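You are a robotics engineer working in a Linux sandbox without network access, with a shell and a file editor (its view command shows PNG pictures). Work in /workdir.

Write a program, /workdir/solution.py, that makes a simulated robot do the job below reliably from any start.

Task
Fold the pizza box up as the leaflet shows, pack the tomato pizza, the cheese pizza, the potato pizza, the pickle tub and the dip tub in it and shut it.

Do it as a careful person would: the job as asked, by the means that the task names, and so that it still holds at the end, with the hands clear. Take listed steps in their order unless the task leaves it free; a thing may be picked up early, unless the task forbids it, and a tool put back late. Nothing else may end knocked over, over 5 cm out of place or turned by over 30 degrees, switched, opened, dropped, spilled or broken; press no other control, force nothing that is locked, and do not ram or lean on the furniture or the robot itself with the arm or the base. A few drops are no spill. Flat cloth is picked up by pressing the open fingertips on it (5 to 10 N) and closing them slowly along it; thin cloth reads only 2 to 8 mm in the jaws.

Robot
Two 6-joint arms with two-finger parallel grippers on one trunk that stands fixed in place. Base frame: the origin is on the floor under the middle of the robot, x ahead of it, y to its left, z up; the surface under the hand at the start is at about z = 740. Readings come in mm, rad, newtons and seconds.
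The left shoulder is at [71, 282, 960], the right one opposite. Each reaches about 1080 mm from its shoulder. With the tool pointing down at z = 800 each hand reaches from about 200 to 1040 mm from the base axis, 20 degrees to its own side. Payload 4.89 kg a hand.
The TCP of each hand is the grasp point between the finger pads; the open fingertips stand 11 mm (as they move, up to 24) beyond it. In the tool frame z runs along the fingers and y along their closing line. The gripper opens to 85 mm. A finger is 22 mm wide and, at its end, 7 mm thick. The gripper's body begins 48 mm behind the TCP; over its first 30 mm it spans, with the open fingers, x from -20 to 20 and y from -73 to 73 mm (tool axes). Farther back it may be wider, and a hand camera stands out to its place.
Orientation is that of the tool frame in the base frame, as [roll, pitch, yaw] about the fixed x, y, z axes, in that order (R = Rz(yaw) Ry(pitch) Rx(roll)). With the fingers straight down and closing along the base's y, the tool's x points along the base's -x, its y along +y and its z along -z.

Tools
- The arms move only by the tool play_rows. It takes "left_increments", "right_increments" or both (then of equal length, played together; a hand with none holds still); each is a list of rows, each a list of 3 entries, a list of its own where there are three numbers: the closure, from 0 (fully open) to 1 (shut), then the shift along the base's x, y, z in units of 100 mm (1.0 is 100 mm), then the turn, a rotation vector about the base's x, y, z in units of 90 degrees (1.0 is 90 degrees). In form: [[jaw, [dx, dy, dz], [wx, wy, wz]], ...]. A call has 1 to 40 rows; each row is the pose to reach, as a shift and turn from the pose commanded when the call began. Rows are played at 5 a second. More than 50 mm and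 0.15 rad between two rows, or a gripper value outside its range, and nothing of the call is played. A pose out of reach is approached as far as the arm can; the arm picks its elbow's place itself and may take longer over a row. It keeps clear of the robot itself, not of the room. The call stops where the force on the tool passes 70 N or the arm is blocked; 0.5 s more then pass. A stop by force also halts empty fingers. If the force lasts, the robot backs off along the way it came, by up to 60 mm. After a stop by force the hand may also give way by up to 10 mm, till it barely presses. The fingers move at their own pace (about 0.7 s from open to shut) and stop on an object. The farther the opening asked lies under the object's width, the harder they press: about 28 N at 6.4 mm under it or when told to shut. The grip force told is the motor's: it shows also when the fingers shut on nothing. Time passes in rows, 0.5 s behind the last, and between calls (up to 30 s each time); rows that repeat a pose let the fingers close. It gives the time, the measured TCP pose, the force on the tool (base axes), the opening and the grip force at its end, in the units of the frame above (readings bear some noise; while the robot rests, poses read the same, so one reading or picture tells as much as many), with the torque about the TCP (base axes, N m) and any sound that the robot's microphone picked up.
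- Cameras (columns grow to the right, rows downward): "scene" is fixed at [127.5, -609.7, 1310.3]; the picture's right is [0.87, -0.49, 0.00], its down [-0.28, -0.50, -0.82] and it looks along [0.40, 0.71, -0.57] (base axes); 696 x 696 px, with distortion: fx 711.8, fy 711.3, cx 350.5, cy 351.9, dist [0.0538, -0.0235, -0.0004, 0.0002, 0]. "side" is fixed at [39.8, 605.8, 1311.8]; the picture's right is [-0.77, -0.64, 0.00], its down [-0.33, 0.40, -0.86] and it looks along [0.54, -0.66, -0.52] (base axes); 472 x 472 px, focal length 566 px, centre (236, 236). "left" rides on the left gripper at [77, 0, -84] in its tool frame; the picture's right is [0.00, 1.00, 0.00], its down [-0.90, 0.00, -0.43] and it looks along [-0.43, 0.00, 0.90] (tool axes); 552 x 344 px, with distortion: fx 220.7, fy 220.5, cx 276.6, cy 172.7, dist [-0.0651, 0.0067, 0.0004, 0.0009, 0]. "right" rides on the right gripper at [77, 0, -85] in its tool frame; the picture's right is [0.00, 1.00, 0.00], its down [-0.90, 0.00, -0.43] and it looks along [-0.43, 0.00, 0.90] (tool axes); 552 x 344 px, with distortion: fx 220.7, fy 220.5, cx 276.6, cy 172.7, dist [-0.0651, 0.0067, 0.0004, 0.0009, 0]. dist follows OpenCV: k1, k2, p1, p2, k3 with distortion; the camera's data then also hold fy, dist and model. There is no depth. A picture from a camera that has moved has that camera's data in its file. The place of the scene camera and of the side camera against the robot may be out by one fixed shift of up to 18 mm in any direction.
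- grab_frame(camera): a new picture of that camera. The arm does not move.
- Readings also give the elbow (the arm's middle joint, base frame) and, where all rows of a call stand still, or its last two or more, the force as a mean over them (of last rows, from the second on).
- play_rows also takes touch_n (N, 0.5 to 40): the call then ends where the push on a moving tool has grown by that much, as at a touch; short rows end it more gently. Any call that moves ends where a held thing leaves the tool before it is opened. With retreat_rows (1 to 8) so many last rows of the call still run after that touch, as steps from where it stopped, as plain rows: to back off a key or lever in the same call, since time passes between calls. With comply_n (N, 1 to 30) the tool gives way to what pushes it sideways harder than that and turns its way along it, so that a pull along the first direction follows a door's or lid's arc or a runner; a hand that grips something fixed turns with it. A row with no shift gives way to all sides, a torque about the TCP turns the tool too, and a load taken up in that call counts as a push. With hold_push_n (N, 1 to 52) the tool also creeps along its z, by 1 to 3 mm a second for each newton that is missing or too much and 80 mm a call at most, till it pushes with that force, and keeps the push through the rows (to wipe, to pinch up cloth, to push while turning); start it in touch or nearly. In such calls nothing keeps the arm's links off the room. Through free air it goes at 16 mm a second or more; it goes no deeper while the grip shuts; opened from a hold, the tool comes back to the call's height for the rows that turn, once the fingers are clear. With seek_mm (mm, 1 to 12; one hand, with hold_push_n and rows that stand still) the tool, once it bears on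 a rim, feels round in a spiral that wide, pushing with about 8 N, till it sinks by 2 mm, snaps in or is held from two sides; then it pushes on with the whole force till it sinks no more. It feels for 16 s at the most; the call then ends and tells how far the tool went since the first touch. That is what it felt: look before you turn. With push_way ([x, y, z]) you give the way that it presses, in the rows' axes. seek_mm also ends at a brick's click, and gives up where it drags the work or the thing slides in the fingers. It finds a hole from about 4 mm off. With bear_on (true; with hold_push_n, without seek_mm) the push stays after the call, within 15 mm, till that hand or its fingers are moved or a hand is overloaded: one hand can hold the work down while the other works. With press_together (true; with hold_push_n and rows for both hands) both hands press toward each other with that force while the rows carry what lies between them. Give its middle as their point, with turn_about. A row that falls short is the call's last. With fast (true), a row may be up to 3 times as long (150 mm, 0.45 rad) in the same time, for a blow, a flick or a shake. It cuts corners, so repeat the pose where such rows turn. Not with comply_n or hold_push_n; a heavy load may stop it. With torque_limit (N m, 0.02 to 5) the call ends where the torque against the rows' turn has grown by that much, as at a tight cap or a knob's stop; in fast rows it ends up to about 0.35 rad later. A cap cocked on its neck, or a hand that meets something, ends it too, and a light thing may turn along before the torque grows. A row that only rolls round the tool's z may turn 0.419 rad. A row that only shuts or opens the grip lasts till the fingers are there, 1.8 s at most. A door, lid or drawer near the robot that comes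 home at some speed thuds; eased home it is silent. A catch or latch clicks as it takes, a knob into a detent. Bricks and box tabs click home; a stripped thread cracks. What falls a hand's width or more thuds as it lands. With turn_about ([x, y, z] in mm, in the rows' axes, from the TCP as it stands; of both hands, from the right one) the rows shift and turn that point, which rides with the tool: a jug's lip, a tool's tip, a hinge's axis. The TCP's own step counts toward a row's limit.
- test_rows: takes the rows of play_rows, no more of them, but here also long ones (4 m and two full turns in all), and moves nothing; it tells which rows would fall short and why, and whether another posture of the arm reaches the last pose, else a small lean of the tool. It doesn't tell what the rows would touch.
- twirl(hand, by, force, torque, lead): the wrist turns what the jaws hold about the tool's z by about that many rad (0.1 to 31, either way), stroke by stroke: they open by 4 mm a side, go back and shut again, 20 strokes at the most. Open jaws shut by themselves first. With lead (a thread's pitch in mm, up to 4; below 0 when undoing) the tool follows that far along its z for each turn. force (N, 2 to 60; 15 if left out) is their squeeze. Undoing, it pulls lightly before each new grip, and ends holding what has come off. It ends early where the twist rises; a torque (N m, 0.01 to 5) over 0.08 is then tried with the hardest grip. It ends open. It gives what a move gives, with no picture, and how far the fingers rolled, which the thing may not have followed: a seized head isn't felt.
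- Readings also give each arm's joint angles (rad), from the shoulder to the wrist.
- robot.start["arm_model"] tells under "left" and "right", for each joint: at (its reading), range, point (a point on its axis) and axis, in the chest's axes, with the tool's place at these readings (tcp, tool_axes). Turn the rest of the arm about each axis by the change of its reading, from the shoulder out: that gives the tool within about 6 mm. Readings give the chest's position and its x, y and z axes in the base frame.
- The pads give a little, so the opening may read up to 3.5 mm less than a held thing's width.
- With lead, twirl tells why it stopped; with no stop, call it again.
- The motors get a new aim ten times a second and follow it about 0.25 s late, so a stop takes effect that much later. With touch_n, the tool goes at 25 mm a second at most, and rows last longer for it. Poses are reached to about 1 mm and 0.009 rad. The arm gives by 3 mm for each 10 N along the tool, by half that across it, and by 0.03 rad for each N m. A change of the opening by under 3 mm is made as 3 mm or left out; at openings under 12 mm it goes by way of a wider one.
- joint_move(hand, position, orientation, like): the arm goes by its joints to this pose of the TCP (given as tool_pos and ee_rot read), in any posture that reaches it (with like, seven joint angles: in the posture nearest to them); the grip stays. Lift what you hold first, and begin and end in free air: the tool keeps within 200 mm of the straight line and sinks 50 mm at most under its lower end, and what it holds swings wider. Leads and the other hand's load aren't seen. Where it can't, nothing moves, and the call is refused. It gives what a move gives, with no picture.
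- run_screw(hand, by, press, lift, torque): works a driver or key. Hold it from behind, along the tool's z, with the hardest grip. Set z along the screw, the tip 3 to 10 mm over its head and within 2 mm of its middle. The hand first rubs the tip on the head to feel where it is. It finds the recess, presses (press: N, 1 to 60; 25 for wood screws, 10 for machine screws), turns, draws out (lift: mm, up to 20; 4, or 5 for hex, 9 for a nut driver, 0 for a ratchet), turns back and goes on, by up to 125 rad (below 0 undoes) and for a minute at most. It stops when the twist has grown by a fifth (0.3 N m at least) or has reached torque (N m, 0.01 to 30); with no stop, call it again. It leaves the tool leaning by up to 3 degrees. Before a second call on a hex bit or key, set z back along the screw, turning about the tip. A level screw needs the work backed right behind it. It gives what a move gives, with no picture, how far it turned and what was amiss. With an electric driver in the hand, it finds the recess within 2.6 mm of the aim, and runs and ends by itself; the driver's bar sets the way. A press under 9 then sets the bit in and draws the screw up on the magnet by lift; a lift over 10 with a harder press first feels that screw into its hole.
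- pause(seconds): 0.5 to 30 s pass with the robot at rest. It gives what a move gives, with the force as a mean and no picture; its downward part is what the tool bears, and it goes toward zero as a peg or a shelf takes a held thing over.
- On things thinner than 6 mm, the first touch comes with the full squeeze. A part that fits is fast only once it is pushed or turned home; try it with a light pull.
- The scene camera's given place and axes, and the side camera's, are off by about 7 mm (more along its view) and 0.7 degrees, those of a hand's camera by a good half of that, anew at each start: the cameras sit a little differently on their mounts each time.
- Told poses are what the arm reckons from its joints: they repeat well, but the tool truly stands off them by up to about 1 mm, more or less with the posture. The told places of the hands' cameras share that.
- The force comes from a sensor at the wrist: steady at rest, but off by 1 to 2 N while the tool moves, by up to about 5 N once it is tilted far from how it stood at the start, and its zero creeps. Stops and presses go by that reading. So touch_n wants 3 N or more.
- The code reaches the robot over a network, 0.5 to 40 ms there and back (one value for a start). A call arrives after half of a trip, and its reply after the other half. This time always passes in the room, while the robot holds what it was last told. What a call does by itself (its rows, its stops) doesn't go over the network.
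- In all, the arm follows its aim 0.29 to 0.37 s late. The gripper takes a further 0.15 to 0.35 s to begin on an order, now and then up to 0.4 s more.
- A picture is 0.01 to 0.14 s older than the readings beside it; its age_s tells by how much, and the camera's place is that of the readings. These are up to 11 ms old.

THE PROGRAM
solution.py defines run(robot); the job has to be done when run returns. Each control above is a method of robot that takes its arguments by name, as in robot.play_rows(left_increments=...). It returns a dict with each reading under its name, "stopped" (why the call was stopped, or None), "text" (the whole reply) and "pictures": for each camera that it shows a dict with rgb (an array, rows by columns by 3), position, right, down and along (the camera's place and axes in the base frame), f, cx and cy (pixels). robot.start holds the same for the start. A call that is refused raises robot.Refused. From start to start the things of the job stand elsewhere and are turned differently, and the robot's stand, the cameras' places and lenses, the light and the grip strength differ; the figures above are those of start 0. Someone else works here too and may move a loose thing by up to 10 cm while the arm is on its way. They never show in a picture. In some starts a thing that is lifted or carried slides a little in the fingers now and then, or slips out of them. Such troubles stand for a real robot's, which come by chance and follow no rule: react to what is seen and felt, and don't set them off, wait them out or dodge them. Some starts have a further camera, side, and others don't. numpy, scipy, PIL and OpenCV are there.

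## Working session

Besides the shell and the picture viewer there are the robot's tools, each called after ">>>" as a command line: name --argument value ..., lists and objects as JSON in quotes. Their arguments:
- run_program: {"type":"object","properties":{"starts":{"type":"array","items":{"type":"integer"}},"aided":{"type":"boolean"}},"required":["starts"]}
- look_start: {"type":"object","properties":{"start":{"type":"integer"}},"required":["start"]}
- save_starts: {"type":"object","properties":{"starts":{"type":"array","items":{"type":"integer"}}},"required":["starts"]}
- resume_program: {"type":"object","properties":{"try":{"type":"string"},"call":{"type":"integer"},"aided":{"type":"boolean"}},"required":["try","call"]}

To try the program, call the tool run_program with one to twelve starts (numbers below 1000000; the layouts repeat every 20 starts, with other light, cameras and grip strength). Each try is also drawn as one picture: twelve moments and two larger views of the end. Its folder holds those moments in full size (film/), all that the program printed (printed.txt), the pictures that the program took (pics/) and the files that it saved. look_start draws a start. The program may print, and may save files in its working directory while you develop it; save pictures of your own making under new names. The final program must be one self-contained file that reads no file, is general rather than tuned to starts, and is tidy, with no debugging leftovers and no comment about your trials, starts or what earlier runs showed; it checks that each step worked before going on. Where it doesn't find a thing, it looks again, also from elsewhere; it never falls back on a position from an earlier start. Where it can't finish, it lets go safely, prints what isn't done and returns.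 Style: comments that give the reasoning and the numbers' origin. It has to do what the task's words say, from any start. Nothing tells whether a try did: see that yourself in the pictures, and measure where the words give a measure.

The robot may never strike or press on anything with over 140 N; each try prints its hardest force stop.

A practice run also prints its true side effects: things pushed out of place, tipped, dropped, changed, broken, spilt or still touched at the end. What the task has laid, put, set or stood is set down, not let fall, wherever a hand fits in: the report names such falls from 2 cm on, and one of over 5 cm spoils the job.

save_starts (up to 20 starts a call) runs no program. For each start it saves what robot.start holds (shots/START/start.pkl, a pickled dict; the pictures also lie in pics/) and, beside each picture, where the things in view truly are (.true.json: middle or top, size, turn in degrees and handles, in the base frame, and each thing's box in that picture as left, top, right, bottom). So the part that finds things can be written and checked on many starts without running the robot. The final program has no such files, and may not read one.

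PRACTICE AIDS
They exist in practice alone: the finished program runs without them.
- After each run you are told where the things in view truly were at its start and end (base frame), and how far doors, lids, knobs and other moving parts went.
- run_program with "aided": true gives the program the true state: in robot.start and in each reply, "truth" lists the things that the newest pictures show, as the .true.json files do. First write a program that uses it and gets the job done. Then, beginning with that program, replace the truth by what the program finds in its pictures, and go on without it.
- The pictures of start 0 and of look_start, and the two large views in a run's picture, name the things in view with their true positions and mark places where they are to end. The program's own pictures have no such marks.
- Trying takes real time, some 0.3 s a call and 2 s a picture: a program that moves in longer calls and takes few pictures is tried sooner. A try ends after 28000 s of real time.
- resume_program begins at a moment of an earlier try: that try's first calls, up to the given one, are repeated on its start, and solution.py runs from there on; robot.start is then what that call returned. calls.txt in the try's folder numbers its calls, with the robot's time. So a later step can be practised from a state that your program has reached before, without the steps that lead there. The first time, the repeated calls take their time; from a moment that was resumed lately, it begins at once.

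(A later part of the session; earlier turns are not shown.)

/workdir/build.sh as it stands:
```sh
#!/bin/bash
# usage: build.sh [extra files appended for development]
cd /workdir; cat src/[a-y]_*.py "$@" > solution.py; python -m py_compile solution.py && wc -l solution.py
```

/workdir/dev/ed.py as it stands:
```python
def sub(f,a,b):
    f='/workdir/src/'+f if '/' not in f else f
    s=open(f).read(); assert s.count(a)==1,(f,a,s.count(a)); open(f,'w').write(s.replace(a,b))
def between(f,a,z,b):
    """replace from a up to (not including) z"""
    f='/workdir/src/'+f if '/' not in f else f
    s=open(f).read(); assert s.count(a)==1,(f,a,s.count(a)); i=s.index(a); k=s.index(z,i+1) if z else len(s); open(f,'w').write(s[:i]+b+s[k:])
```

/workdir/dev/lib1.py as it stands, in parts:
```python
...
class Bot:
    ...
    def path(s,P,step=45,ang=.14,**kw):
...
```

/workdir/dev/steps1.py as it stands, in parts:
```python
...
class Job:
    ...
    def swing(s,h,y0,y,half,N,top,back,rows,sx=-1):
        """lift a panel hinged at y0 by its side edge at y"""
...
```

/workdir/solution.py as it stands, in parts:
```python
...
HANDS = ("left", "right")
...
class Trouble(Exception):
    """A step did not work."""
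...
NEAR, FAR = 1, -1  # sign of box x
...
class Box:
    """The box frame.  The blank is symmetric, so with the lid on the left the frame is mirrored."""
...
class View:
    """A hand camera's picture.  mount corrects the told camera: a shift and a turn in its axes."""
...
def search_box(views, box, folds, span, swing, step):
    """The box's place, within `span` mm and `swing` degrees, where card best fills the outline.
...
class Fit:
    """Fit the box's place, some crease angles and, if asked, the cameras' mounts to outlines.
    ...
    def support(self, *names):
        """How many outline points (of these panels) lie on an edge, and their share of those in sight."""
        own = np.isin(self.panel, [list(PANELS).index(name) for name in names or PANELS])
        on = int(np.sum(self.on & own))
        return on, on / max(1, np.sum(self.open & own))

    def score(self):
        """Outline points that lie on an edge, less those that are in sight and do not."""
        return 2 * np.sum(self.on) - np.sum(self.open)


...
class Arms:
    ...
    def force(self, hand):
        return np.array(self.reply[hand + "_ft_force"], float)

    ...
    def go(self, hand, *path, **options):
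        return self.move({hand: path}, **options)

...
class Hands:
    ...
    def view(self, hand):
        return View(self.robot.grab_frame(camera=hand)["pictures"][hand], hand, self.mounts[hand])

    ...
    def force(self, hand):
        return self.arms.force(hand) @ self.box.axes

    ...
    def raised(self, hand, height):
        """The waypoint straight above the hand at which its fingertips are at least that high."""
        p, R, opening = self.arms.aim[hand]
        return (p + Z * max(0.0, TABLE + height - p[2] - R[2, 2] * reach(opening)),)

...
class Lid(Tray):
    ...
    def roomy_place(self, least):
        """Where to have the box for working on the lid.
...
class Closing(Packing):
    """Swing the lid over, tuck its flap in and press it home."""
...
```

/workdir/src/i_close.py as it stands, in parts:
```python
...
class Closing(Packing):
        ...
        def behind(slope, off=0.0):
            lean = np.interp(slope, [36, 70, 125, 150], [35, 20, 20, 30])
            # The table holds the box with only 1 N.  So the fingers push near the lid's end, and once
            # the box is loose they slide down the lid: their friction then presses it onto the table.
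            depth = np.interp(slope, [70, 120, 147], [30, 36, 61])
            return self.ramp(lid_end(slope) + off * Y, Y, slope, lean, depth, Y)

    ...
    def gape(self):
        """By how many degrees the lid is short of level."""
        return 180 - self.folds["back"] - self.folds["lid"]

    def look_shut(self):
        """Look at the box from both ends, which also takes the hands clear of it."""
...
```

View /tmp/a.png

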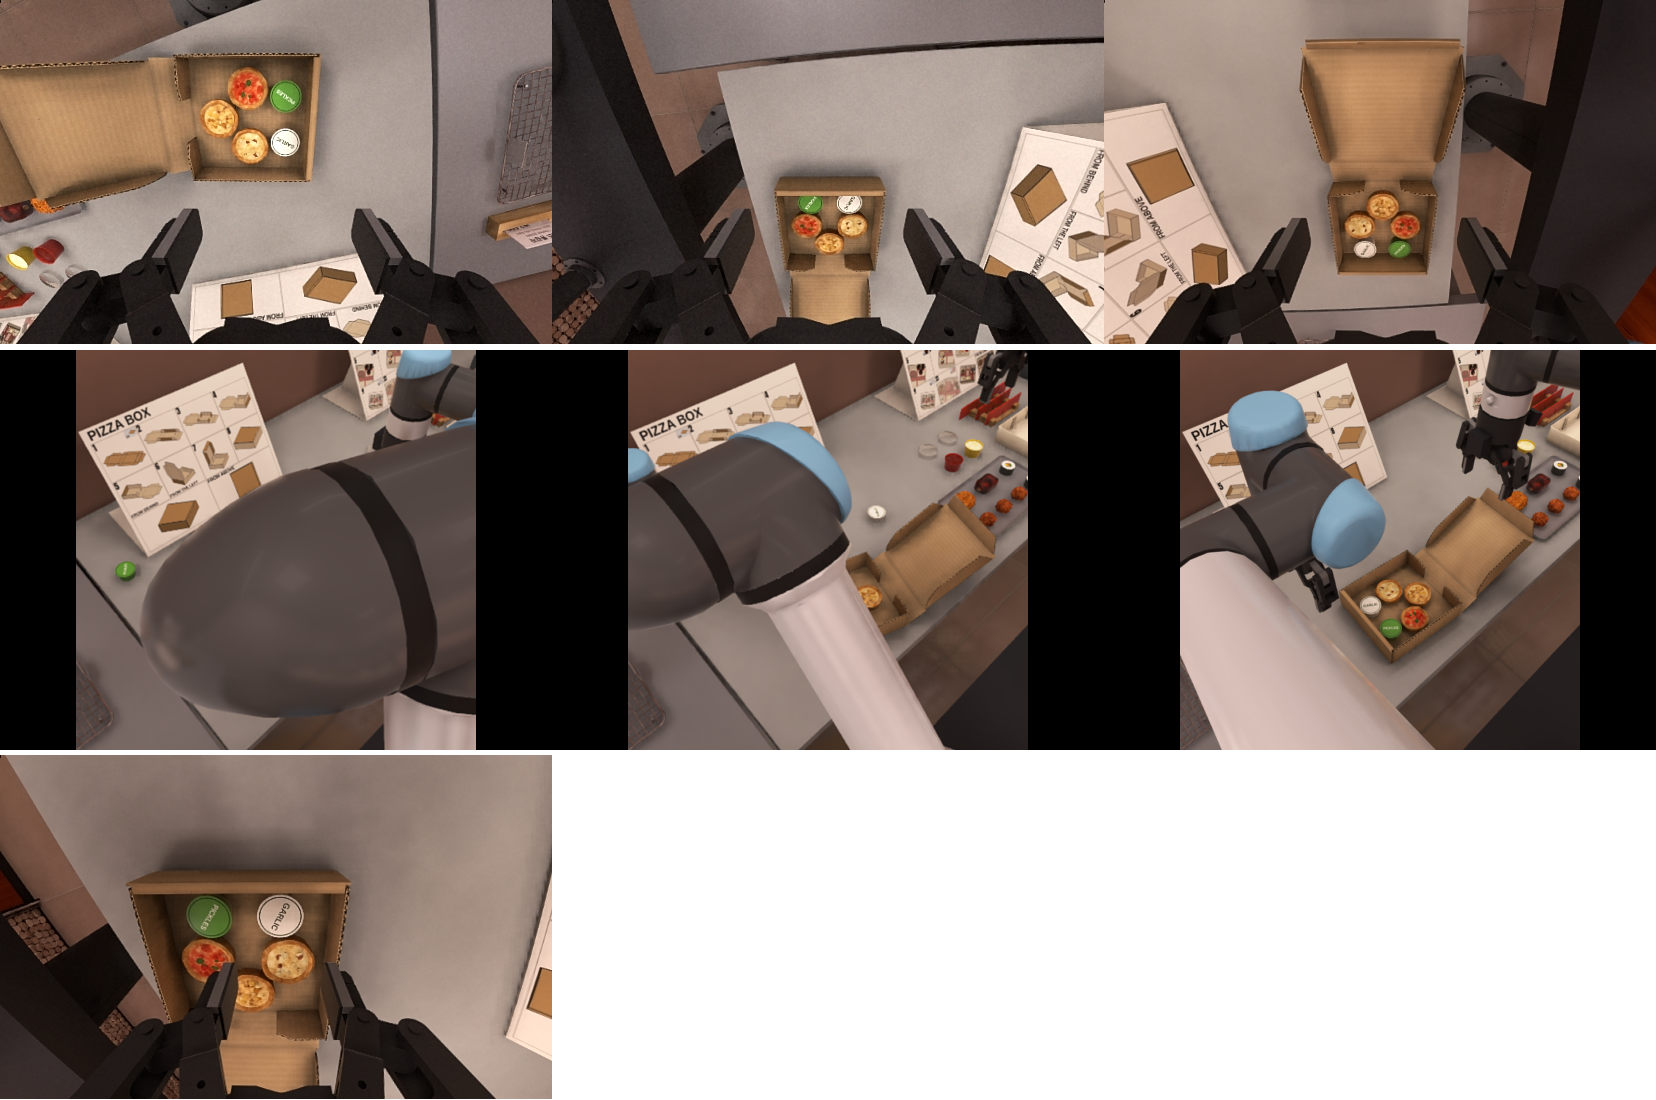

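```bash
cd /workdir && cat src/b_vision.py
```

```text
# ------------------------------------------------------------------ seeing the box

class View:
    """A hand camera's picture.  mount corrects the told camera: a shift and a turn in its axes."""

    def __init__(self, picture, hand, mount):
        self.hand, self.mount = hand, mount
        self.rgb = np.asarray(picture["rgb"], np.float32)[..., :3]
        self.told = np.array(picture["position"], float)
        told_axes = np.array([picture[k] for k in ("right", "down", "along")], float).T
        self.told_axes = Rotation.from_matrix(told_axes).as_matrix()
        self.focal = np.array([picture["f"], picture.get("fy", picture["f"])], float)
        self.centre = np.array([picture["cx"], picture["cy"]], float)
        self.lens = np.array(picture.get("dist", [0] * 5), float)
        # Table, floor and gripper all stay near or under the picture's upper middle brightness;
        # the black gripper is below 0.42 of it.
        self.black = 0.42 * np.percentile(self.rgb[..., 1], 70)
        # The least tan things in sight are grey or white, and so tell the camera's colour cast.
        self.cast = np.percentile(tan_level(self.rgb)[self.rgb[..., 1] > 1.5 * self.black], 25)

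    def camera(self, mount=None):
        mount = self.mount if mount is None else mount
        tilt = Rotation.from_rotvec(np.radians(mount[3:])).as_matrix()
        return self.told + self.told_axes @ mount[:3], self.told_axes @ tilt

    def project(self, points, mount=None):
        position, axes = self.camera(mount)
        p = (points - position) @ axes
        depth = np.maximum(p[..., 2], 1.0)
        # The lens model only holds within the picture (1.7 focal lengths to a corner).
        x, y = (np.clip(p[..., k] / depth, -1.9, 1.9) for k in (0, 1))
        k1, k2, p1, p2, k3 = self.lens
        r = x * x + y * y
        gain = 1 + r * (k1 + r * (k2 + r * k3))
        bent = np.stack([x * gain + 2 * p1 * x * y + p2 * (r + 2 * x * x),
                         y * gain + 2 * p2 * x * y + p1 * (r + 2 * y * y)], -1)
        return self.centre + self.focal * bent

    def onto(self, pixels, height):
        """Where the rays through the pixels reach that height."""
        K = np.array([[self.focal[0], 0, self.centre[0]], [0, self.focal[1], self.centre[1]], Z])
        flat = cv2.undistortPoints(np.reshape(pixels, (-1, 1, 2)).astype(float), K, self.lens)[:, 0]
        position, axes = self.camera()
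        rays = np.c_[flat, np.ones(len(flat))] @ axes.T
        return position + rays * ((height - position[2]) / np.minimum(rays[:, 2], -0.05))[:, None]

    def colour(self, pixels):
        """Colours at an n x m x 2 array of pixels; black outside the picture."""
        pixels = pixels.astype(np.float32)
        return cv2.remap(self.rgb, pixels[..., 0], pixels[..., 1], cv2.INTER_LINEAR)

    def shows(self, pixels, margin):
        size = np.array(self.rgb.shape[1::-1])
        return np.all((pixels >= margin) & (pixels <= size - 1 - margin), axis=-1)


def tan_level(rgb):
    """Green over blue: about 0.3 higher on card than on the grey table, in light and in shade."""
    return np.log((rgb[..., 1] + 6) / (rgb[..., 2] + 6))


class Outline:
    """The points of the model's rims that lie on its outline in a view, with outward normals."""

    def __init__(self, view, box, folds):
        self.view = view
        eye = box.local(view.camera()[0])
        cover = np.zeros(2 * np.array(view.rgb.shape[:2]), np.uint8)
        names, flats, pixels, normals = [], [], [], []
        for name, (R, t) in panel_frames(folds).items():
            corners, points, ways = RIMS[name]
            # Cut edges look dark, so the outline is that of the face turned to the camera.  Only
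            # those that point upward are lit; where they are in sight, the other face bounds them.
            face = Z * (CARD if (eye - t) @ R[:, 2] > CARD / 2 else 0)
            cuts = np.cross(ways, Z)
            cuts = cuts * np.sign(np.sum(cuts * (points - points.mean(0)), 1))[:, None] @ R.T
            lit = (cuts[:, 2] > 0.3) & (np.sum(cuts * (eye - points @ R.T - t), 1) > 0)
            points = points + np.where(lit[:, None], Z * CARD - face, face)
            rim, ahead, hull = (view.project(box.world(p @ R.T + t))
                                for p in (points, points + ways, np.r_[corners + face, points]))
            cv2.fillConvexPoly(cover, cv2.convexHull(np.int32(16 * hull + 4)), 1, shift=3)
            normal = unit((ahead - rim) @ [[0, 1], [-1, 0]] + 1e-9)
            outward = np.sign(np.sum(normal * (rim - hull.mean(0)), 1))
            names += [name] * len(points)
            flats.append(points)
            pixels.append(rim)
            normals.append(normal * outward[:, None])
        flats, pixels, normals = map(np.concatenate, (flats, pixels, normals))
        keep = view.shows(pixels, 8)
        # On the outline, the model covers the pixels just inside a rim and none outside of it.
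        for step, covered in ((-3, 1), (1.2, 0), (3, 0), (6, 0)):
            column, row = np.int32(2 * (pixels + step * normals) + 1).T
            keep &= cover[row.clip(0, len(cover) - 1), column.clip(0, cover.shape[1] - 1)] == covered
        self.panel = np.array([list(PANELS).index(name) for name in names])[keep]
        self.flats, self.pixels, self.normals = flats[keep], pixels[keep], normals[keep]

    def points(self, frames):
        R, t = (np.array(part)[self.panel] for part in zip(*frames.values()))
        return np.einsum("nij,nj->ni", R, self.flats) + t

    def find_edges(self, radius):
        """Search along each normal for the step from card to anything else but the gripper."""
        view, count = self.view, len(self.pixels)
        self.found, self.hidden = np.zeros(count, bool), np.zeros(count, bool)
        self.edges = self.pixels
        if not count:
            return
        steps = np.arange(-radius - 4, radius + 4.1, 0.5)
        line = self.pixels[:, None] + steps[:, None] * self.normals[:, None]
        across = self.normals[:, None, ::-1] * [1, -1]
        rgb = np.mean([view.colour(line + k * across) for k in (-1, 0, 1)], 0)
        # The two sides of a step are judged 1.5 to 4 pixels from it, beyond the lens's blur.
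        bands = np.lib.stride_tricks.sliding_window_view(rgb, 6, axis=1).mean(-1)
        inner, outer = bands[:, :-11], bands[:, 11:]
        clear = (outer[..., 1] > view.black) & (inner[..., 0] > 0.6 * view.black)
        contrast = np.where(clear, tan_level(inner) - tan_level(outer), 0)
        best = np.argmax(contrast * (1 - 0.3 * np.abs(steps[8:-8]) / radius), 1)
        rows = np.arange(count)
        # The share of card in each pixel, summed across the step, gives its place within a pixel.
        grey = (outer[rows, best, 1] + 6) / (outer[rows, best, 2] + 6)
        window = rgb[rows[:, None], best[:, None] + np.arange(17)] + 6
        tan = window[..., 1] - grey[:, None] * window[..., 2]
        share = np.clip(tan / np.maximum(tan[:, :5].mean(1), 1)[:, None], 0, 1)
        offset = steps[best + 2] - 0.1 + 0.5 * share[:, 2:15].sum(1)
        self.edges = self.pixels + offset[:, None] * self.normals
        self.found = contrast[rows, best] > 0.09
        self.hidden = ~clear[:, len(clear[0]) // 2]


def search_box(views, box, folds, span, swing, step):
    """The box's place, within `span` mm and `swing` degrees, where card best fills the outline.

    Each outline point gives a pair of probes, one `step` inside and one outside of it.
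    """
    shifts = np.arange(-span, span + 1e-6, step / 2)
    turns = np.arange(-swing, swing + 1e-6, step / 5)  # moves the farthest corner by about a step
    grid = np.stack(np.meshgrid(shifts, shifts, [0.0], indexing="ij"), -1).reshape(-1, 3)
    score = np.zeros((len(turns), len(grid)))
    for view in views:
        rim = Outline(view, box, folds)
        every = max(1, len(rim.pixels) // 70)
        points = box.world(rim.points(panel_frames(folds)))[::every]
        if len(points) < 10:
            continue
        ways = unit(view.onto((rim.pixels + rim.normals)[::every], points[:, 2]) - points)
        smooth = cv2.GaussianBlur(view.rgb, (0, 0), 1.5)
        level = np.where(smooth[..., 0] > 0.8 * view.black, tan_level(smooth), np.nan)
        for k, angle in enumerate(turns):
            inside, outside = (
                cv2.remap(level, view.project(
                    (points + side * step * ways - box.origin) @ turn(Z, angle).T
                    + box.origin + grid[:, None]).astype(np.float32), None,
                    cv2.INTER_NEAREST, borderValue=np.nan) for side in (-1, 1))
            score[k] += np.nansum(np.clip(inside - outside, -0.2, 0.2), 1)
    k, cell = np.unravel_index(np.argmax(score), score.shape)
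    return box.at(box.place + [*grid[cell, :2], turns[k]])


class Fit:
    """Fit the box's place, some crease angles and, if asked, the cameras' mounts to outlines.

    free maps each crease to be measured to how far (degrees) it may be from its value in folds;
    loose is the same for the box's place.  Round by round, edges are sought within radii pixels.
    """

    def __init__(self, views, box, folds, free=None, mounts=False, loose=(20, 20, 8), radii=(9, 6, 4, 3, 2.5)):
        free = free or {}
        hands = sorted({view.hand for view in views}) if mounts else []
        start = np.r_[box.place, [folds.get(name, 0.0) for name in free], np.zeros(6 * len(hands))]
        # The task gives the hand cameras' errors as about 4 mm (more along the view), 0.4 degrees.
        spread = np.r_[loose, list(free.values()), [4, 4, 8, 0.4, 0.4, 0.4] * len(hands)]
        told = {view.hand: view.mount for view in views}

        def unpack(v):
            fixes = dict(zip(hands, v[3 + len(free):].reshape(-1, 6)))
            return box.at(v[:3]), {**folds, **dict(zip(free, v[3:]))}, {**told, **fixes}

        def misses(v):
            there, angles, fixes = unpack(v)
            frames = panel_frames(angles)
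            return [np.sum(rim.normals * (rim.view.project(
                there.world(rim.points(frames)), fixes[rim.view.hand]) - rim.edges), 1)
                for rim in rims]

        def cost(v):
            seen = np.concatenate([m[rim.found] for m, rim in zip(misses(v), rims)])
            # Cauchy weights: a false edge (food, the other arm) counts for next to nothing.
            seen = np.sign(seen) * scale * np.sqrt(np.log1p((seen / scale) ** 2))
            return np.r_[seen, 2 * (v - start) / spread]

        v = start
        for radius in radii:
            self.box, self.folds, self.mounts = unpack(v)
            for view in views:
                view.mount = self.mounts[view.hand]
            rims = [Outline(view, self.box, self.folds) for view in views]
            for rim in rims:
                rim.find_edges(radius)
            scale = radius / 4
            v = least_squares(cost, v, x_scale=spread, max_nfev=12, ftol=1e-4).x
        self.box, self.folds, self.mounts = unpack(v)
        self.rims, self.misses = rims, misses(v)
        self.on = np.concatenate([rim.found & (np.abs(m) < 0.6 * radii[-1])
                                  for m, rim in zip(self.misses, rims)])
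        self.open = self.on | ~np.concatenate([rim.hidden for rim in rims])
        self.panel = np.concatenate([rim.panel for rim in rims])

    def support(self, *names):
        """How many outline points (of these panels) lie on an edge, and their share of those in sight."""
        own = np.isin(self.panel, [list(PANELS).index(name) for name in names or PANELS])
        on = int(np.sum(self.on & own))
        return on, on / max(1, np.sum(self.open & own))

    def score(self):
        """Outline points that lie on an edge, less those that are in sight and do not."""
        return 2 * np.sum(self.on) - np.sum(self.open)
```

```bash
cd /workdir && cat > dev/off_shut.py <<'E'
import sys,glob,json,re
from multiprocessing import Pool
sys.path.insert(0,'/workdir')
import os; os.environ['OMP_NUM_THREADS']='1'
import numpy as np, cv2
from solution import *
np.set_printoptions(precision=1,suppress=True,linewidth=200)
def load(f,m):
    p=json.load(open(f[:-4]+'.json')); p['rgb']=cv2.imread(f)[...,::-1]; h='left' if 'left' in f else 'right'
    return View(p,h,m[h])
def one(d):
    fs=[f for f in sorted(glob.glob(d+'/pics/*.png')) if not os.path.basename(f).startswith('000')]
    m={h:np.zeros(6) for h in HANDS}
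    views=[load(f,m) for f in fs[:8]]
    fit=max((Fit(views[:2],search_box(views[:2],search_box(views[:2],Box(480,0,yaw),{},260,48,20),{},24,5,8),{},mounts=True) for yaw in (0,180)),key=Fit.support)
    fit=Fit(views,fit.box,{},mounts=True); m=fit.mounts; home=fit.box
    F={'front':90,'top':90,'inner':90,'back':33,'lid':3,'flap':55}
    for s in (NEAR,FAR): F.update({('side',s):90,('wing',s):95,('ear',s,1):88,('ear',s,-1):88})
    out=[d[5:]]
    v=[load(fs[-3],m)]; b=search_box(v,home,F,20,8,8)
    f=Fit(v,b,F,{'back':10,'lid':3,'flap':8,('wing',1):8,('wing',-1):8}); out.append('pre %.0f+%.0f %.2f'%(f.folds['back'],f.folds['lid'],f.support()[1]))
    J=Closing.__new__(Closing); J.home=f.box; J.lid='left' if home.mirror else 'right'; box=J.roomy_place(350)
    v=[load(x,m) for x in fs[-2:]]
    for a,l,p in ((88,92,88),(86,85,95),(70,60,60),(55,41,60),(35,38,58),(45,20,56),(35,2,55),(22,2,58)):
        f=Fit(v,box,{**F,'back':a,'lid':l,'flap':p},{'back':6,'lid':8,'flap':8})
        if a>85 or '130' in d: out.append('\n   %d/%d -> %.0f/%.0f score %d all %d %.2f  lid+back %d %.2f lid %d %.2f'%(a,l,f.folds['back'],f.folds['lid'],f.score(),*f.support(),*f.support('lid','back'),*f.support('lid')))
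        else: out.append('%d'%f.score())
    return ' '.join(out)
if __name__=='__main__':
    with Pool(os.cpu_count()) as p:
        for s in p.imap(one,sys.argv[1:]): print(s,flush=True)
E
nproc; time python3 dev/off_shut.py runs/096_start1{30,28,29,31,32,33,34,35,36,37,38,39}
```

```text
2
096_start130 pre 38+4 0.96 
   88/92 -> 96/92 score 264 all 305 0.88  lid+back 60 0.59 lid 13 0.48 
   86/85 -> 96/83 score 317 all 358 0.90  lid+back 87 0.68 lid 40 0.74 
   70/60 -> 71/56 score -47 all 146 0.43  lid+back 31 0.29 lid 12 0.19 
   55/41 -> 69/58 score -42 all 145 0.44  lid+back 32 0.31 lid 13 0.22 
   35/38 -> 29/31 score 146 all 251 0.71  lid+back 13 0.33 lid 11 0.30 
   45/20 -> 39/16 score 144 all 247 0.71  lid+back 13 0.33 lid 10 0.29 
   35/2 -> 24/1 score 356 all 361 0.99  lid+back 26 1.00 lid 8 1.00 
   22/2 -> 21/5 score 358 all 363 0.99  lid+back 27 1.00 lid 9 1.00
096_start128 pre 33+3 1.00 
   88/92 -> 85/92 score 326 all 326 1.00  lid+back 103 1.00 lid 27 1.00 
   86/85 -> 85/91 score 396 all 396 1.00  lid+back 133 1.00 lid 57 1.00 -51 -6 10 114 70 99
096_start129 pre 32+3 1.00 
   88/92 -> 89/92 score 324 all 324 1.00  lid+back 102 1.00 lid 27 1.00 
   86/85 -> 89/88 score 379 all 379 1.00  lid+back 131 1.00 lid 56 1.00 -38 -35 3 53 69 90
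096_start131 pre 32+3 1.00 
   88/92 -> 89/92 score 324 all 324 1.00  lid+back 103 1.00 lid 27 1.00 
   86/85 -> 89/88 score 377 all 377 1.00  lid+back 131 1.00 lid 55 1.00 -57 -33 25 120 78 94
096_start132 pre 33+3 1.00 
   88/92 -> 87/92 score 324 all 324 1.00  lid+back 102 1.00 lid 27 1.00 
   86/85 -> 87/89 score 383 all 383 1.00  lid+back 131 1.00 lid 56 1.00 -41 -35 8 195 80 95
096_start133 pre 36+4 0.93 
   88/92 -> 87/92 score 323 all 323 1.00  lid+back 103 1.00 lid 27 1.00 
   86/85 -> 87/89 score 387 all 387 1.00  lid+back 132 1.00 lid 56 1.00 -63 -51 35 26 78 91
096_start134 pre 31+3 1.00 
   88/92 -> 87/92 score 325 all 325 1.00  lid+back 103 1.00 lid 27 1.00 
   86/85 -> 87/89 score 390 all 390 1.00  lid+back 132 1.00 lid 56 1.00 -35 -40 9 96 73 85
096_start135 pre 31+3 0.99 
   88/92 -> 89/92 score 322 all 322 1.00  lid+back 102 1.00 lid 27 1.00 
   86/85 -> 89/88 score 378 all 378 1.00  lid+back 131 1.00 lid 56 1.00 -55 -25 6 51 71 95
096_start136 pre 32+4 1.00 
   88/92 -> 88/92 score 324 all 324 1.00  lid+back 103 1.00 lid 27 1.00 
   86/85 -> 88/89 score 383 all 383 1.00  lid+back 132 1.00 lid 56 1.00 -67 -8 52 113 81 97
096_start137 pre 31+4 0.98 
   88/92 -> 85/92 score 320 all 323 0.99  lid+back 103 1.00 lid 27 1.00 
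   86/85 -> 85/91 score 394 all 397 0.99  lid+back 132 1.00 lid 56 1.00 210 -42 -12 5 71 95
096_start138 pre 31+3 1.00 
   88/92 -> 88/92 score 322 all 322 1.00  lid+back 102 1.00 lid 27 1.00 
   86/85 -> 88/88 score 380 all 380 1.00  lid+back 130 1.00 lid 55 1.00 411 -4 23 110 70 92
096_start139 pre 32+2 0.99 
   88/92 -> 88/92 score 321 all 322 1.00  lid+back 102 1.00 lid 27 1.00 
   86/85 -> 88/89 score 377 all 378 1.00  lid+back 131 1.00 lid 56 1.00 -46 -33 11 53 70 85
real	1m8.200s
user	1m49.919s
sys	0m22.403s
```

```bash
cd /workdir && python3 - <<'E'
import sys; sys.path.insert(0,'dev')
from ed import *
between('i_close.py','        # A lid that has sprung open again','        if np.linalg.norm(self.force(hand) - free)','''        # The lid rests at about 35 degrees.  From this low and this far out, the fingers get behind it
        # at any slope from 22 up, also when it has sprung back from an earlier swing.
        entry = behind(29, 40)
        arms.go(hand, self.raised(hand, 260), (entry[0] + 130 * Z, entry[1], 0.0))
        free = self.force(hand)
        arms.go(hand, (entry[0] + 40 * Z,), entry, *map(behind, np.linspace(29, 120, 15)), step=30)
''')
between('i_close.py','        shapes = [{"back": back','        for height in (250, 320):','''        shapes = [{"back": back, "lid": lid, "flap": flap} for back, lid, flap in (
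            (88, 92, 88), (86, 85, 95), (70, 60, 60), (55, 41, 60), (35, 38, 58), (45, 20, 56), (35, 2, 55),
            (22, 2, 58))]
        free = {"back": 6, "lid": 8, "flap": 8}
''')
between('i_close.py','''            try:
                return self.see([self.view(hand) for hand in HANDS], shapes''','        raise Trouble("the box was not recognised")','''            views = [self.view(hand) for hand in HANDS]
            try:
                fit = self.see(views, shapes, free)
                # The open tray has the outline of the shut box, but for the rear edge.
                if self.gape() < 13 and fit.support("back", "lid")[1] < 0.85:
                    self.see(views, shapes[3:], free)
            except Trouble:
                continue
            return
''')
E
./build.sh; sed -n '/def look_shut/,/^def run/p' solution.py
cat > dev/off_shut2.py <<'E'
import sys
sys.path.insert(0,'/workdir/dev')
from off_shut import *
def two(a):
    d,only=a
    fs=[f for f in sorted(glob.glob(d+'/pics/*.png')) if not os.path.basename(f).startswith('000')]
    m={h:np.zeros(6) for h in HANDS}
    views=[load(f,m) for f in fs[:8]]
    fit=max((Fit(views[:2],search_box(views[:2],search_box(views[:2],Box(480,0,yaw),{},260,48,20),{},24,5,8),{},mounts=True) for yaw in (0,180)),key=Fit.support)
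    fit=Fit(views,fit.box,{},mounts=True); m=fit.mounts; home=fit.box
    F={'front':90,'top':90,'inner':90,'back':33,'lid':3,'flap':55}
    for s in (NEAR,FAR): F.update({('side',s):90,('wing',s):95,('ear',s,1):88,('ear',s,-1):88})
    v=[load(fs[-3],m)]; f=Fit(v,search_box(v,home,F,20,8,8),F,{'back':10,'lid':3,'flap':8})
    J=Closing.__new__(Closing); J.home=f.box; J.lid='left' if home.mirror else 'right'; J.box=J.roomy_place(350); J.folds=F
    class A:
        def move(s,*a): pass
    J.arms=A(); J.raised=lambda *a:None; J.view=lambda h:[load(x,m) for x in fs[-2:] if h in x][0]
    see=J.see; log=[]
    def spy(views,shapes,free):
        fit=see(views,shapes[:2] if only and not log else shapes,free); log.append('%.0f/%.0f rear %.2f'%(fit.folds['back'],fit.folds['lid'],fit.support('back','lid')[1])); return fit
    J.see=spy; J.look_shut()
    return '%s %s gape %.0f'%(d[5:],log,J.gape())
if __name__=='__main__':
    with Pool(2) as p:
        for s in p.imap(two,[('runs/096_start130',True)]+[(d,False) for d in sys.argv[1:]]): print(s,flush=True)
E
time python3 dev/off_shut2.py runs/096_start130 runs/087_start1{16,17,18,19,20,22,23,25,26,27} runs/084_start110 runs/084_start104
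```

```text
1877 solution.py
    def look_shut(self):
        """Look at the box from both ends, which also takes the hands clear of it."""
        shapes = [{"back": back, "lid": lid, "flap": flap} for back, lid, flap in (
            (88, 92, 88), (86, 85, 95), (70, 60, 60), (55, 41, 60), (35, 38, 58), (45, 20, 56), (35, 2, 55),
            (22, 2, 58))]
        free = {"back": 6, "lid": 8, "flap": 8}
        for height in (250, 320):
            self.arms.move({hand: [self.raised(hand, 230), self.box.pose(
                (0, self.end(hand) * 190, height), camera=self.end(hand) * Y, opening=85.0)] for hand in HANDS})
            views = [self.view(hand) for hand in HANDS]
            try:
                fit = self.see(views, shapes, free)
                # The open tray has the outline of the shut box, but for the rear edge.
                if self.gape() < 13 and fit.support("back", "lid")[1] < 0.85:
                    self.see(views, shapes[3:], free)
            except Trouble:
                continue
            return
        raise Trouble("the box was not recognised")

    def shut(self):
        tried = pressed = False

        def done():
            if tried:
                self.look_shut()
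            # Up to 4 degrees, the lid's edge stays within the tray's outline; the press rules those out.
            return pressed and self.gape() < 6

        def act(_):
            nonlocal tried, pressed
            tried, pressed = True, False
            # The flap is 40 mm long: at a gape under 13 degrees it is in, and only needs a press.
            if self.gape() < 13:
                self.withdraw(self.lid, 250)
                self.press_lid(100)
            else:
                self.withdraw(self.lid, 280)
                self.clamp(30)
                self.swivel(self.roomy_place(350))
                self.swing_lid()
                self.tuck_flap()
                self.press_lid(80)
            pressed = True

        self.until("shut the lid", done, act)


def run(robot):
096_start130 ['96/83 rear 0.68', '21/5 rear 1.00'] gape 154
096_start130 ['21/5 rear 1.00'] gape 154
087_start116 ['88/89 rear 1.00'] gape 3
087_start117 ['86/90 rear 1.00'] gape 4
087_start118 ['88/89 rear 1.00'] gape 3
087_start119 ['88/88 rear 1.00'] gape 3
087_start120 ['89/88 rear 1.00'] gape 3
087_start122 ['85/89 rear 0.99'] gape 5
087_start123 ['86/90 rear 1.00'] gape 4
087_start125 ['88/89 rear 1.00'] gape 3
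087_start126 ['86/90 rear 1.00'] gape 4
087_start127 ['89/88 rear 1.00'] gape 3
084_start110 ['87/89 rear 1.00'] gape 4
084_start104 ['87/89 rear 1.00'] gape 4
real	1m20.820s
user	2m11.120s
sys	0m26.463s
```

```bash
cd /workdir && ./build.sh && python3 -c "import ast;ast.parse(open('solution.py').read())" && awk 'length>119' solution.py | wc -l; rm -rf dev/keep/src_097; cp -r src dev/keep/src_097; cp solution.py dev/keep/solution_097.py
```

```text
1877 solution.py
0
```

>>> run_program --starts '[140,141,142,143,144,145,146,147,148,149,150,151]'

```text
start 140: the program ran to its end; ended at 642 s after 336 calls; force stops 0; side effects: none; picture: runs/097_start140/film.png
truly, at the start (base frame, mm): pizza box middle [463.0, 76.0, 741.0], turned 148.0 degrees; tomato pizza middle [693.0, 111.0, 750.0], turned 94.0 degrees; pizza box inside top [462.0, 75.0, 743.0], turned 148.0 degrees; cheese pizza middle [654.0, 22.0, 750.0], turned 177.0 degrees; potato pizza middle [672.0, -62.0, 750.0], turned 176.0 degrees; pickle tub middle [717.0, 243.0, 750.0], turned 5.0 degrees; dip tub middle [600.0, -226.0, 750.0], turned 106.0 degrees; pizza box inner wall middle [553.0, 222.0, 741.0], turned to 0.0 degrees (shut 90.0, open 0.0); pizza box wall top middle [538.0, 199.0, 741.0], turned to -0.0 degrees (shut 90.0, open 0.0); pizza box left front ear middle [619.0, 118.0, 741.0], turned to -0.0 degrees (shut 90.0, open 0.0); pizza box front wall middle [524.0, 175.0, 741.0], turned to -0.0 degrees (shut 90.0, open 0.0); cheese potato price card middle [782.0, 518.0, 781.0], turned -90.0 degrees; small croquette middle [470.0, -365.0, 759.0], turned -90.0 degrees; pizza box left lid wing middle [428.0, -173.0, 741.0], turned to 0.0 degrees (shut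 90.0, open 0.0); leaflet middle [872.0, 32.0, 873.0], turned -90.0 degrees; chicken bite middle [392.0, -360.0, 758.0], turned -90.0 degrees
truly, at the end (base frame, mm): pizza box middle [461.0, 77.0, 741.0], turned 172.0 degrees; tomato pizza middle [419.0, 81.0, 753.0], turned 86.0 degrees; pizza box inside top [460.0, 76.0, 743.0], turned 172.0 degrees; cheese pizza middle [455.0, 29.0, 753.0], turned 65.0 degrees; potato pizza middle [504.0, 69.0, 753.0], turned 168.0 degrees; pickle tub middle [436.0, 132.0, 753.0], turned -93.0 degrees; dip tub middle [502.0, 125.0, 753.0], turned 8.0 degrees; pizza box wall top middle [473.0, 165.0, 791.0], turned to 88.7 degrees (shut 90.0, open 0.0); pizza box front wall middle [473.0, 168.0, 766.0], turned to 89.4 degrees (shut 90.0, open 0.0); pizza box back wall middle [448.0, -14.0, 766.0], turned to 87.5 degrees (shut 90.0, open 0.0); pizza box lid flap middle [472.0, 157.0, 769.0], turned to 86.8 degrees (shut 90.0, open 0.0); pizza box inner wall middle [472.0, 161.0, 767.0], turned to 90.4 degrees (shut 90.0, open 0.0); pizza box left front ear middle [529.0, 157.0, 766.0], turned to 89.6 degrees (shut 90.0, open 0.0); pizza box right front ear middle [416.0, 173.0, 766.0], turned to 89.6 degrees (shut 90.0, open 0.0); pizza box left back ear middle [507.0, -18.0, 766.0], turned to 89.4 degrees (shut 90.0, open 0.0); pizza box right back ear middle [390.0, -2.0, 766.0], turned to 89.4 degrees (shut 90.0, open 0.0)
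truly, parts that move: pizza box inner wall turns from 90 (shut) to 0 (open) degrees: 0 at the start, 0 to 107.4 on the way, 90.4 at the end; pizza box wall top turns from 90 (shut) to 0 (open) degrees: -0 at the start, -0 to 97.8 on the way, 88.7 at the end; pizza box left front ear turns from 90 (shut) to 0 (open) degrees: -0 at the start, -69.1 to 92.2 on the way, 89.6 at the end; pizza box front wall turns from 90 (shut) to 0 (open) degrees: -0 at the start, -0 to 90.6 on the way, 89.4 at the end; pizza box left lid wing turns from 90 (shut) to 0 (open) degrees: 0 at the start, 0 to 172 on the way, 95.2 at the end; pizza box right front ear turns from 90 (shut) to 0 (open) degrees: -0 at the start, -72.1 to 90.8 on the way, 89.6 at the end; pizza box right side turns from 90 (shut) to 0 (open) degrees: 0 at the start, 0 to 158.8 on the way, 89.9 at the end; pizza box lid turns from 90 (shut) to 0 (open) degrees: -0 at the start, -0.2 to 92.9 on the way, 92.9 at the end
The box is folded, packed and shut.

start 141: the program ran to its end; ended at 703 s after 395 calls; force stops 0; side effects: none; picture: runs/097_start141/film.png
truly, at the start (base frame, mm): pizza box middle [446.0, 108.0, 741.0], turned -175.0 degrees; tomato pizza middle [715.0, 140.0, 750.0], turned 161.0 degrees; pizza box inside top [446.0, 106.0, 743.0], turned -175.0 degrees; cheese pizza middle [709.0, 32.0, 750.0], turned 150.0 degrees; potato pizza middle [713.0, -93.0, 750.0], turned 161.0 degrees; pickle tub middle [677.0, 241.0, 750.0], turned 35.0 degrees; dip tub middle [715.0, -184.0, 750.0], turned -140.0 degrees; pizza box left front ear middle [547.0, 234.0, 741.0], turned to -0.0 degrees (shut 90.0, open 0.0); pizza box left lid wing middle [565.0, -114.0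, 741.0], turned to 0.0 degrees (shut 90.0, open 0.0); pizza box lid flap middle [473.0, -225.0, 741.0], turned to 0.0 degrees (shut 90.0, open 0.0); pizza box lid middle [464.0, -119.0, 741.0], turned to 0.0 degrees (shut 90.0, open 0.0); small croquette middle [470.0, -365.0, 759.0], turned -90.0 degrees; cheese potato price card middle [782.0, 518.0, 781.0], turned -90.0 degrees; pizza box left side middle [557.0, 117.0, 741.0], turned to 0.0 degrees (shut 90.0, open 0.0); pizza box inner wall middle [433.0, 279.0, 741.0], turned to 0.0 degrees (shut 90.0, open 0.0); pizza box wall top middle [435.0, 252.0, 741.0], turned to -0.0 degrees (shut 90.0, open 0.0)
truly, at the end (base frame, mm): pizza box middle [446.0, 104.0, 741.0], turned -176.0 degrees; tomato pizza middle [403.0, 97.0, 753.0], turned 180.0 degrees; pizza box inside top [446.0, 102.0, 743.0], turned -176.0 degrees; cheese pizza middle [449.0, 56.0, 753.0], turned 63.0 degrees; potato pizza middle [488.0, 103.0, 753.0], turned -179.0 degrees; pickle tub middle [410.0, 152.0, 753.0], turned -51.0 degrees; dip tub middle [475.0, 155.0, 753.0], turned 135.0 degrees; pizza box wall top middle [440.0, 192.0, 791.0], turned to 87.3 degrees (shut 90.0, open 0.0); pizza box front wall middle [440.0, 195.0, 766.0], turned to 89.4 degrees (shut 90.0, open 0.0); pizza box back wall middle [452.0, 11.0, 766.0], turned to 87.5 degrees (shut 90.0, open 0.0); pizza box inner wall middle [440.0, 188.0, 767.0], turned to 91.8 degrees (shut 90.0, open 0.0); pizza box lid flap middle [441.0, 184.0, 769.0], turned to 86.5 degrees (shut 90.0, open 0.0); pizza box right front ear middle [383.0, 188.0, 766.0], turned to 89.6 degrees (shut 90.0, open 0.0); pizza box left front ear middle [497.0, 196.0, 766.0], turned to 89.6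 degrees (shut 90.0, open 0.0); pizza box right back ear middle [393.0, 12.0, 766.0], turned to 89.4 degrees (shut 90.0, open 0.0); pizza box left back ear middle [510.0, 19.0, 766.0], turned to 89.4 degrees (shut 90.0, open 0.0)
truly, parts that move: pizza box left front ear turns from 90 (shut) to 0 (open) degrees: -0 at the start, -69.4 to 90.4 on the way, 89.6 at the end; pizza box left lid wing turns from 90 (shut) to 0 (open) degrees: 0 at the start, 0 to 172 on the way, 93.3 at the end; pizza box lid flap turns from 90 (shut) to 0 (open) degrees: 0 at the start, -1.3 to 101.3 on the way, 86.5 at the end; pizza box lid turns from 90 (shut) to 0 (open) degrees: 0 at the start, -0.2 to 93.1 on the way, 93.1 at the end; pizza box left side turns from 90 (shut) to 0 (open) degrees: 0 at the start, 0 to 158 on the way, 89.8 at the end; pizza box inner wall turns from 90 (shut) to 0 (open) degrees: 0 at the start, 0 to 108.2 on the way, 91.8 at the end; pizza box wall top turns from 90 (shut) to 0 (open) degrees: -0 at the start, -0 to 97.7 on the way, 87.3 at the end; pizza box front wall turns from 90 (shut) to 0 (open) degrees: -0 at the start, -0.1 to 90.5 on the way, 89.4 at the end
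While trying to pack the tomato pizza: the tomato pizza slipped out.
While trying to pack the potato pizza: the potato pizza slipped out.
The box is folded, packed and shut.

start 142: the program ran to its end; ended at 645 s after 342 calls; force stops 0; side effects: none; picture: runs/097_start142/film.png
truly, at the start (base frame, mm): pizza box middle [527.0, 181.0, 741.0], turned -173.0 degrees; tomato pizza middle [766.0, 62.0, 750.0], turned 146.0 degrees; pizza box inside top [527.0, 179.0, 743.0], turned -173.0 degrees; cheese pizza middle [736.0, 246.0, 750.0], turned -105.0 degrees; potato pizza middle [774.0, -49.0, 750.0], turned -147.0 degrees; pickle tub middle [722.0, 147.0, 750.0], turned 159.0 degrees; dip tub middle [645.0, -249.0, 750.0], turned -90.0 degrees; pizza box lid flap middle [569.0, -150.0, 741.0], turned to 0.0 degrees (shut 90.0, open 0.0); pizza box left front ear middle [623.0, 311.0, 741.0], turned to -0.0 degrees (shut 90.0, open 0.0); pizza box lid middle [556.0, -45.0, 741.0], turned to 0.0 degrees (shut 90.0, open 0.0); pizza box right lid wing middle [456.0, -61.0, 741.0], turned to 0.0 degrees (shut 90.0, open 0.0); pizza box wall top middle [509.0, 324.0, 741.0], turned to -0.0 degrees (shut 90.0, open 0.0); pizza box inner wall middle [506.0, 351.0, 741.0], turned to 0.0 degrees (shut 90.0, open 0.0); pizza box left lid wing middle [656.0, -35.0, 741.0], turned to 0.0 degrees (shut 90.0, open 0.0); pizza box front wall middle [513.0, 296.0, 741.0], turned to -0.0 degrees (shut 90.0, open 0.0); pizza box left side middle [638.0, 195.0, 741.0], turned to 0.0 degrees (shut 90.0, open 0.0)
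truly, at the end (base frame, mm): pizza box middle [527.0, 179.0, 741.0], turned -175.0 degrees; tomato pizza middle [485.0, 171.0, 753.0], turned 152.0 degrees; pizza box inside top [527.0, 177.0, 743.0], turned -175.0 degrees; cheese pizza middle [532.0, 131.0, 753.0], turned 173.0 degrees; potato pizza middle [570.0, 179.0, 753.0], turned -141.0 degrees; pickle tub middle [490.0, 226.0, 753.0], turned 75.0 degrees; dip tub middle [556.0, 232.0, 753.0], turned -175.0 degrees; pizza box wall top middle [519.0, 267.0, 791.0], turned to 87.1 degrees (shut 90.0, open 0.0); pizza box back wall middle [536.0, 86.0, 766.0], turned to 87.5 degrees (shut 90.0, open 0.0); pizza box front wall middle [519.0, 270.0, 766.0], turned to 89.4 degrees (shut 90.0, open 0.0); pizza box lid flap middle [520.0, 258.0, 769.0], turned to 86.8 degrees (shut 90.0, open 0.0); pizza box inner wall middle [519.0, 263.0, 767.0], turned to 92.0 degrees (shut 90.0, open 0.0); pizza box left back ear middle [594.0, 96.0, 766.0], turned to 89.4 degrees (shut 90.0, open 0.0); pizza box right front ear middle [462.0, 261.0, 766.0], turned to 89.6 degrees (shut 90.0, open 0.0); pizza box right back ear middle [477.0, 85.0, 766.0], turned to 89.4 degrees (shut 90.0, open 0.0); pizza box left front ear middle [576.0, 272.0, 766.0], turned to 89.6 degrees (shut 90.0, open 0.0)
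truly, parts that move: pizza box lid flap turns from 90 (shut) to 0 (open) degrees: 0 at the start, -1.4 to 99 on the way, 86.8 at the end; pizza box left front ear turns from 90 (shut) to 0 (open) degrees: -0 at the start, -69.4 to 92.4 on the way, 89.6 at the end; pizza box lid turns from 90 (shut) to 0 (open) degrees: 0 at the start, -1.5 to 92.9 on the way, 92.9 at the end; pizza box right lid wing turns from 90 (shut) to 0 (open) degrees: 0 at the start, 0 to 172 on the way, 93.4 at the end; pizza box wall top turns from 90 (shut) to 0 (open) degrees: -0 at the start, -0 to 97.7 on the way, 87.1 at the end; pizza box inner wall turns from 90 (shut) to 0 (open) degrees: 0 at the start, 0 to 107.8 on the way, 92 at the end; pizza box left lid wing turns from 90 (shut) to 0 (open) degrees: 0 at the start, 0 to 172 on the way, 94.7 at the end; pizza box front wall turns from 90 (shut) to 0 (open) degrees: -0 at the start, -0.1 to 90.5 on the way, 89.4 at the end
The box is folded, packed and shut.

start 143: the program ran to its end; ended at 660 s after 342 calls; force stops 0; side effects: none; picture: runs/097_start143/film.png
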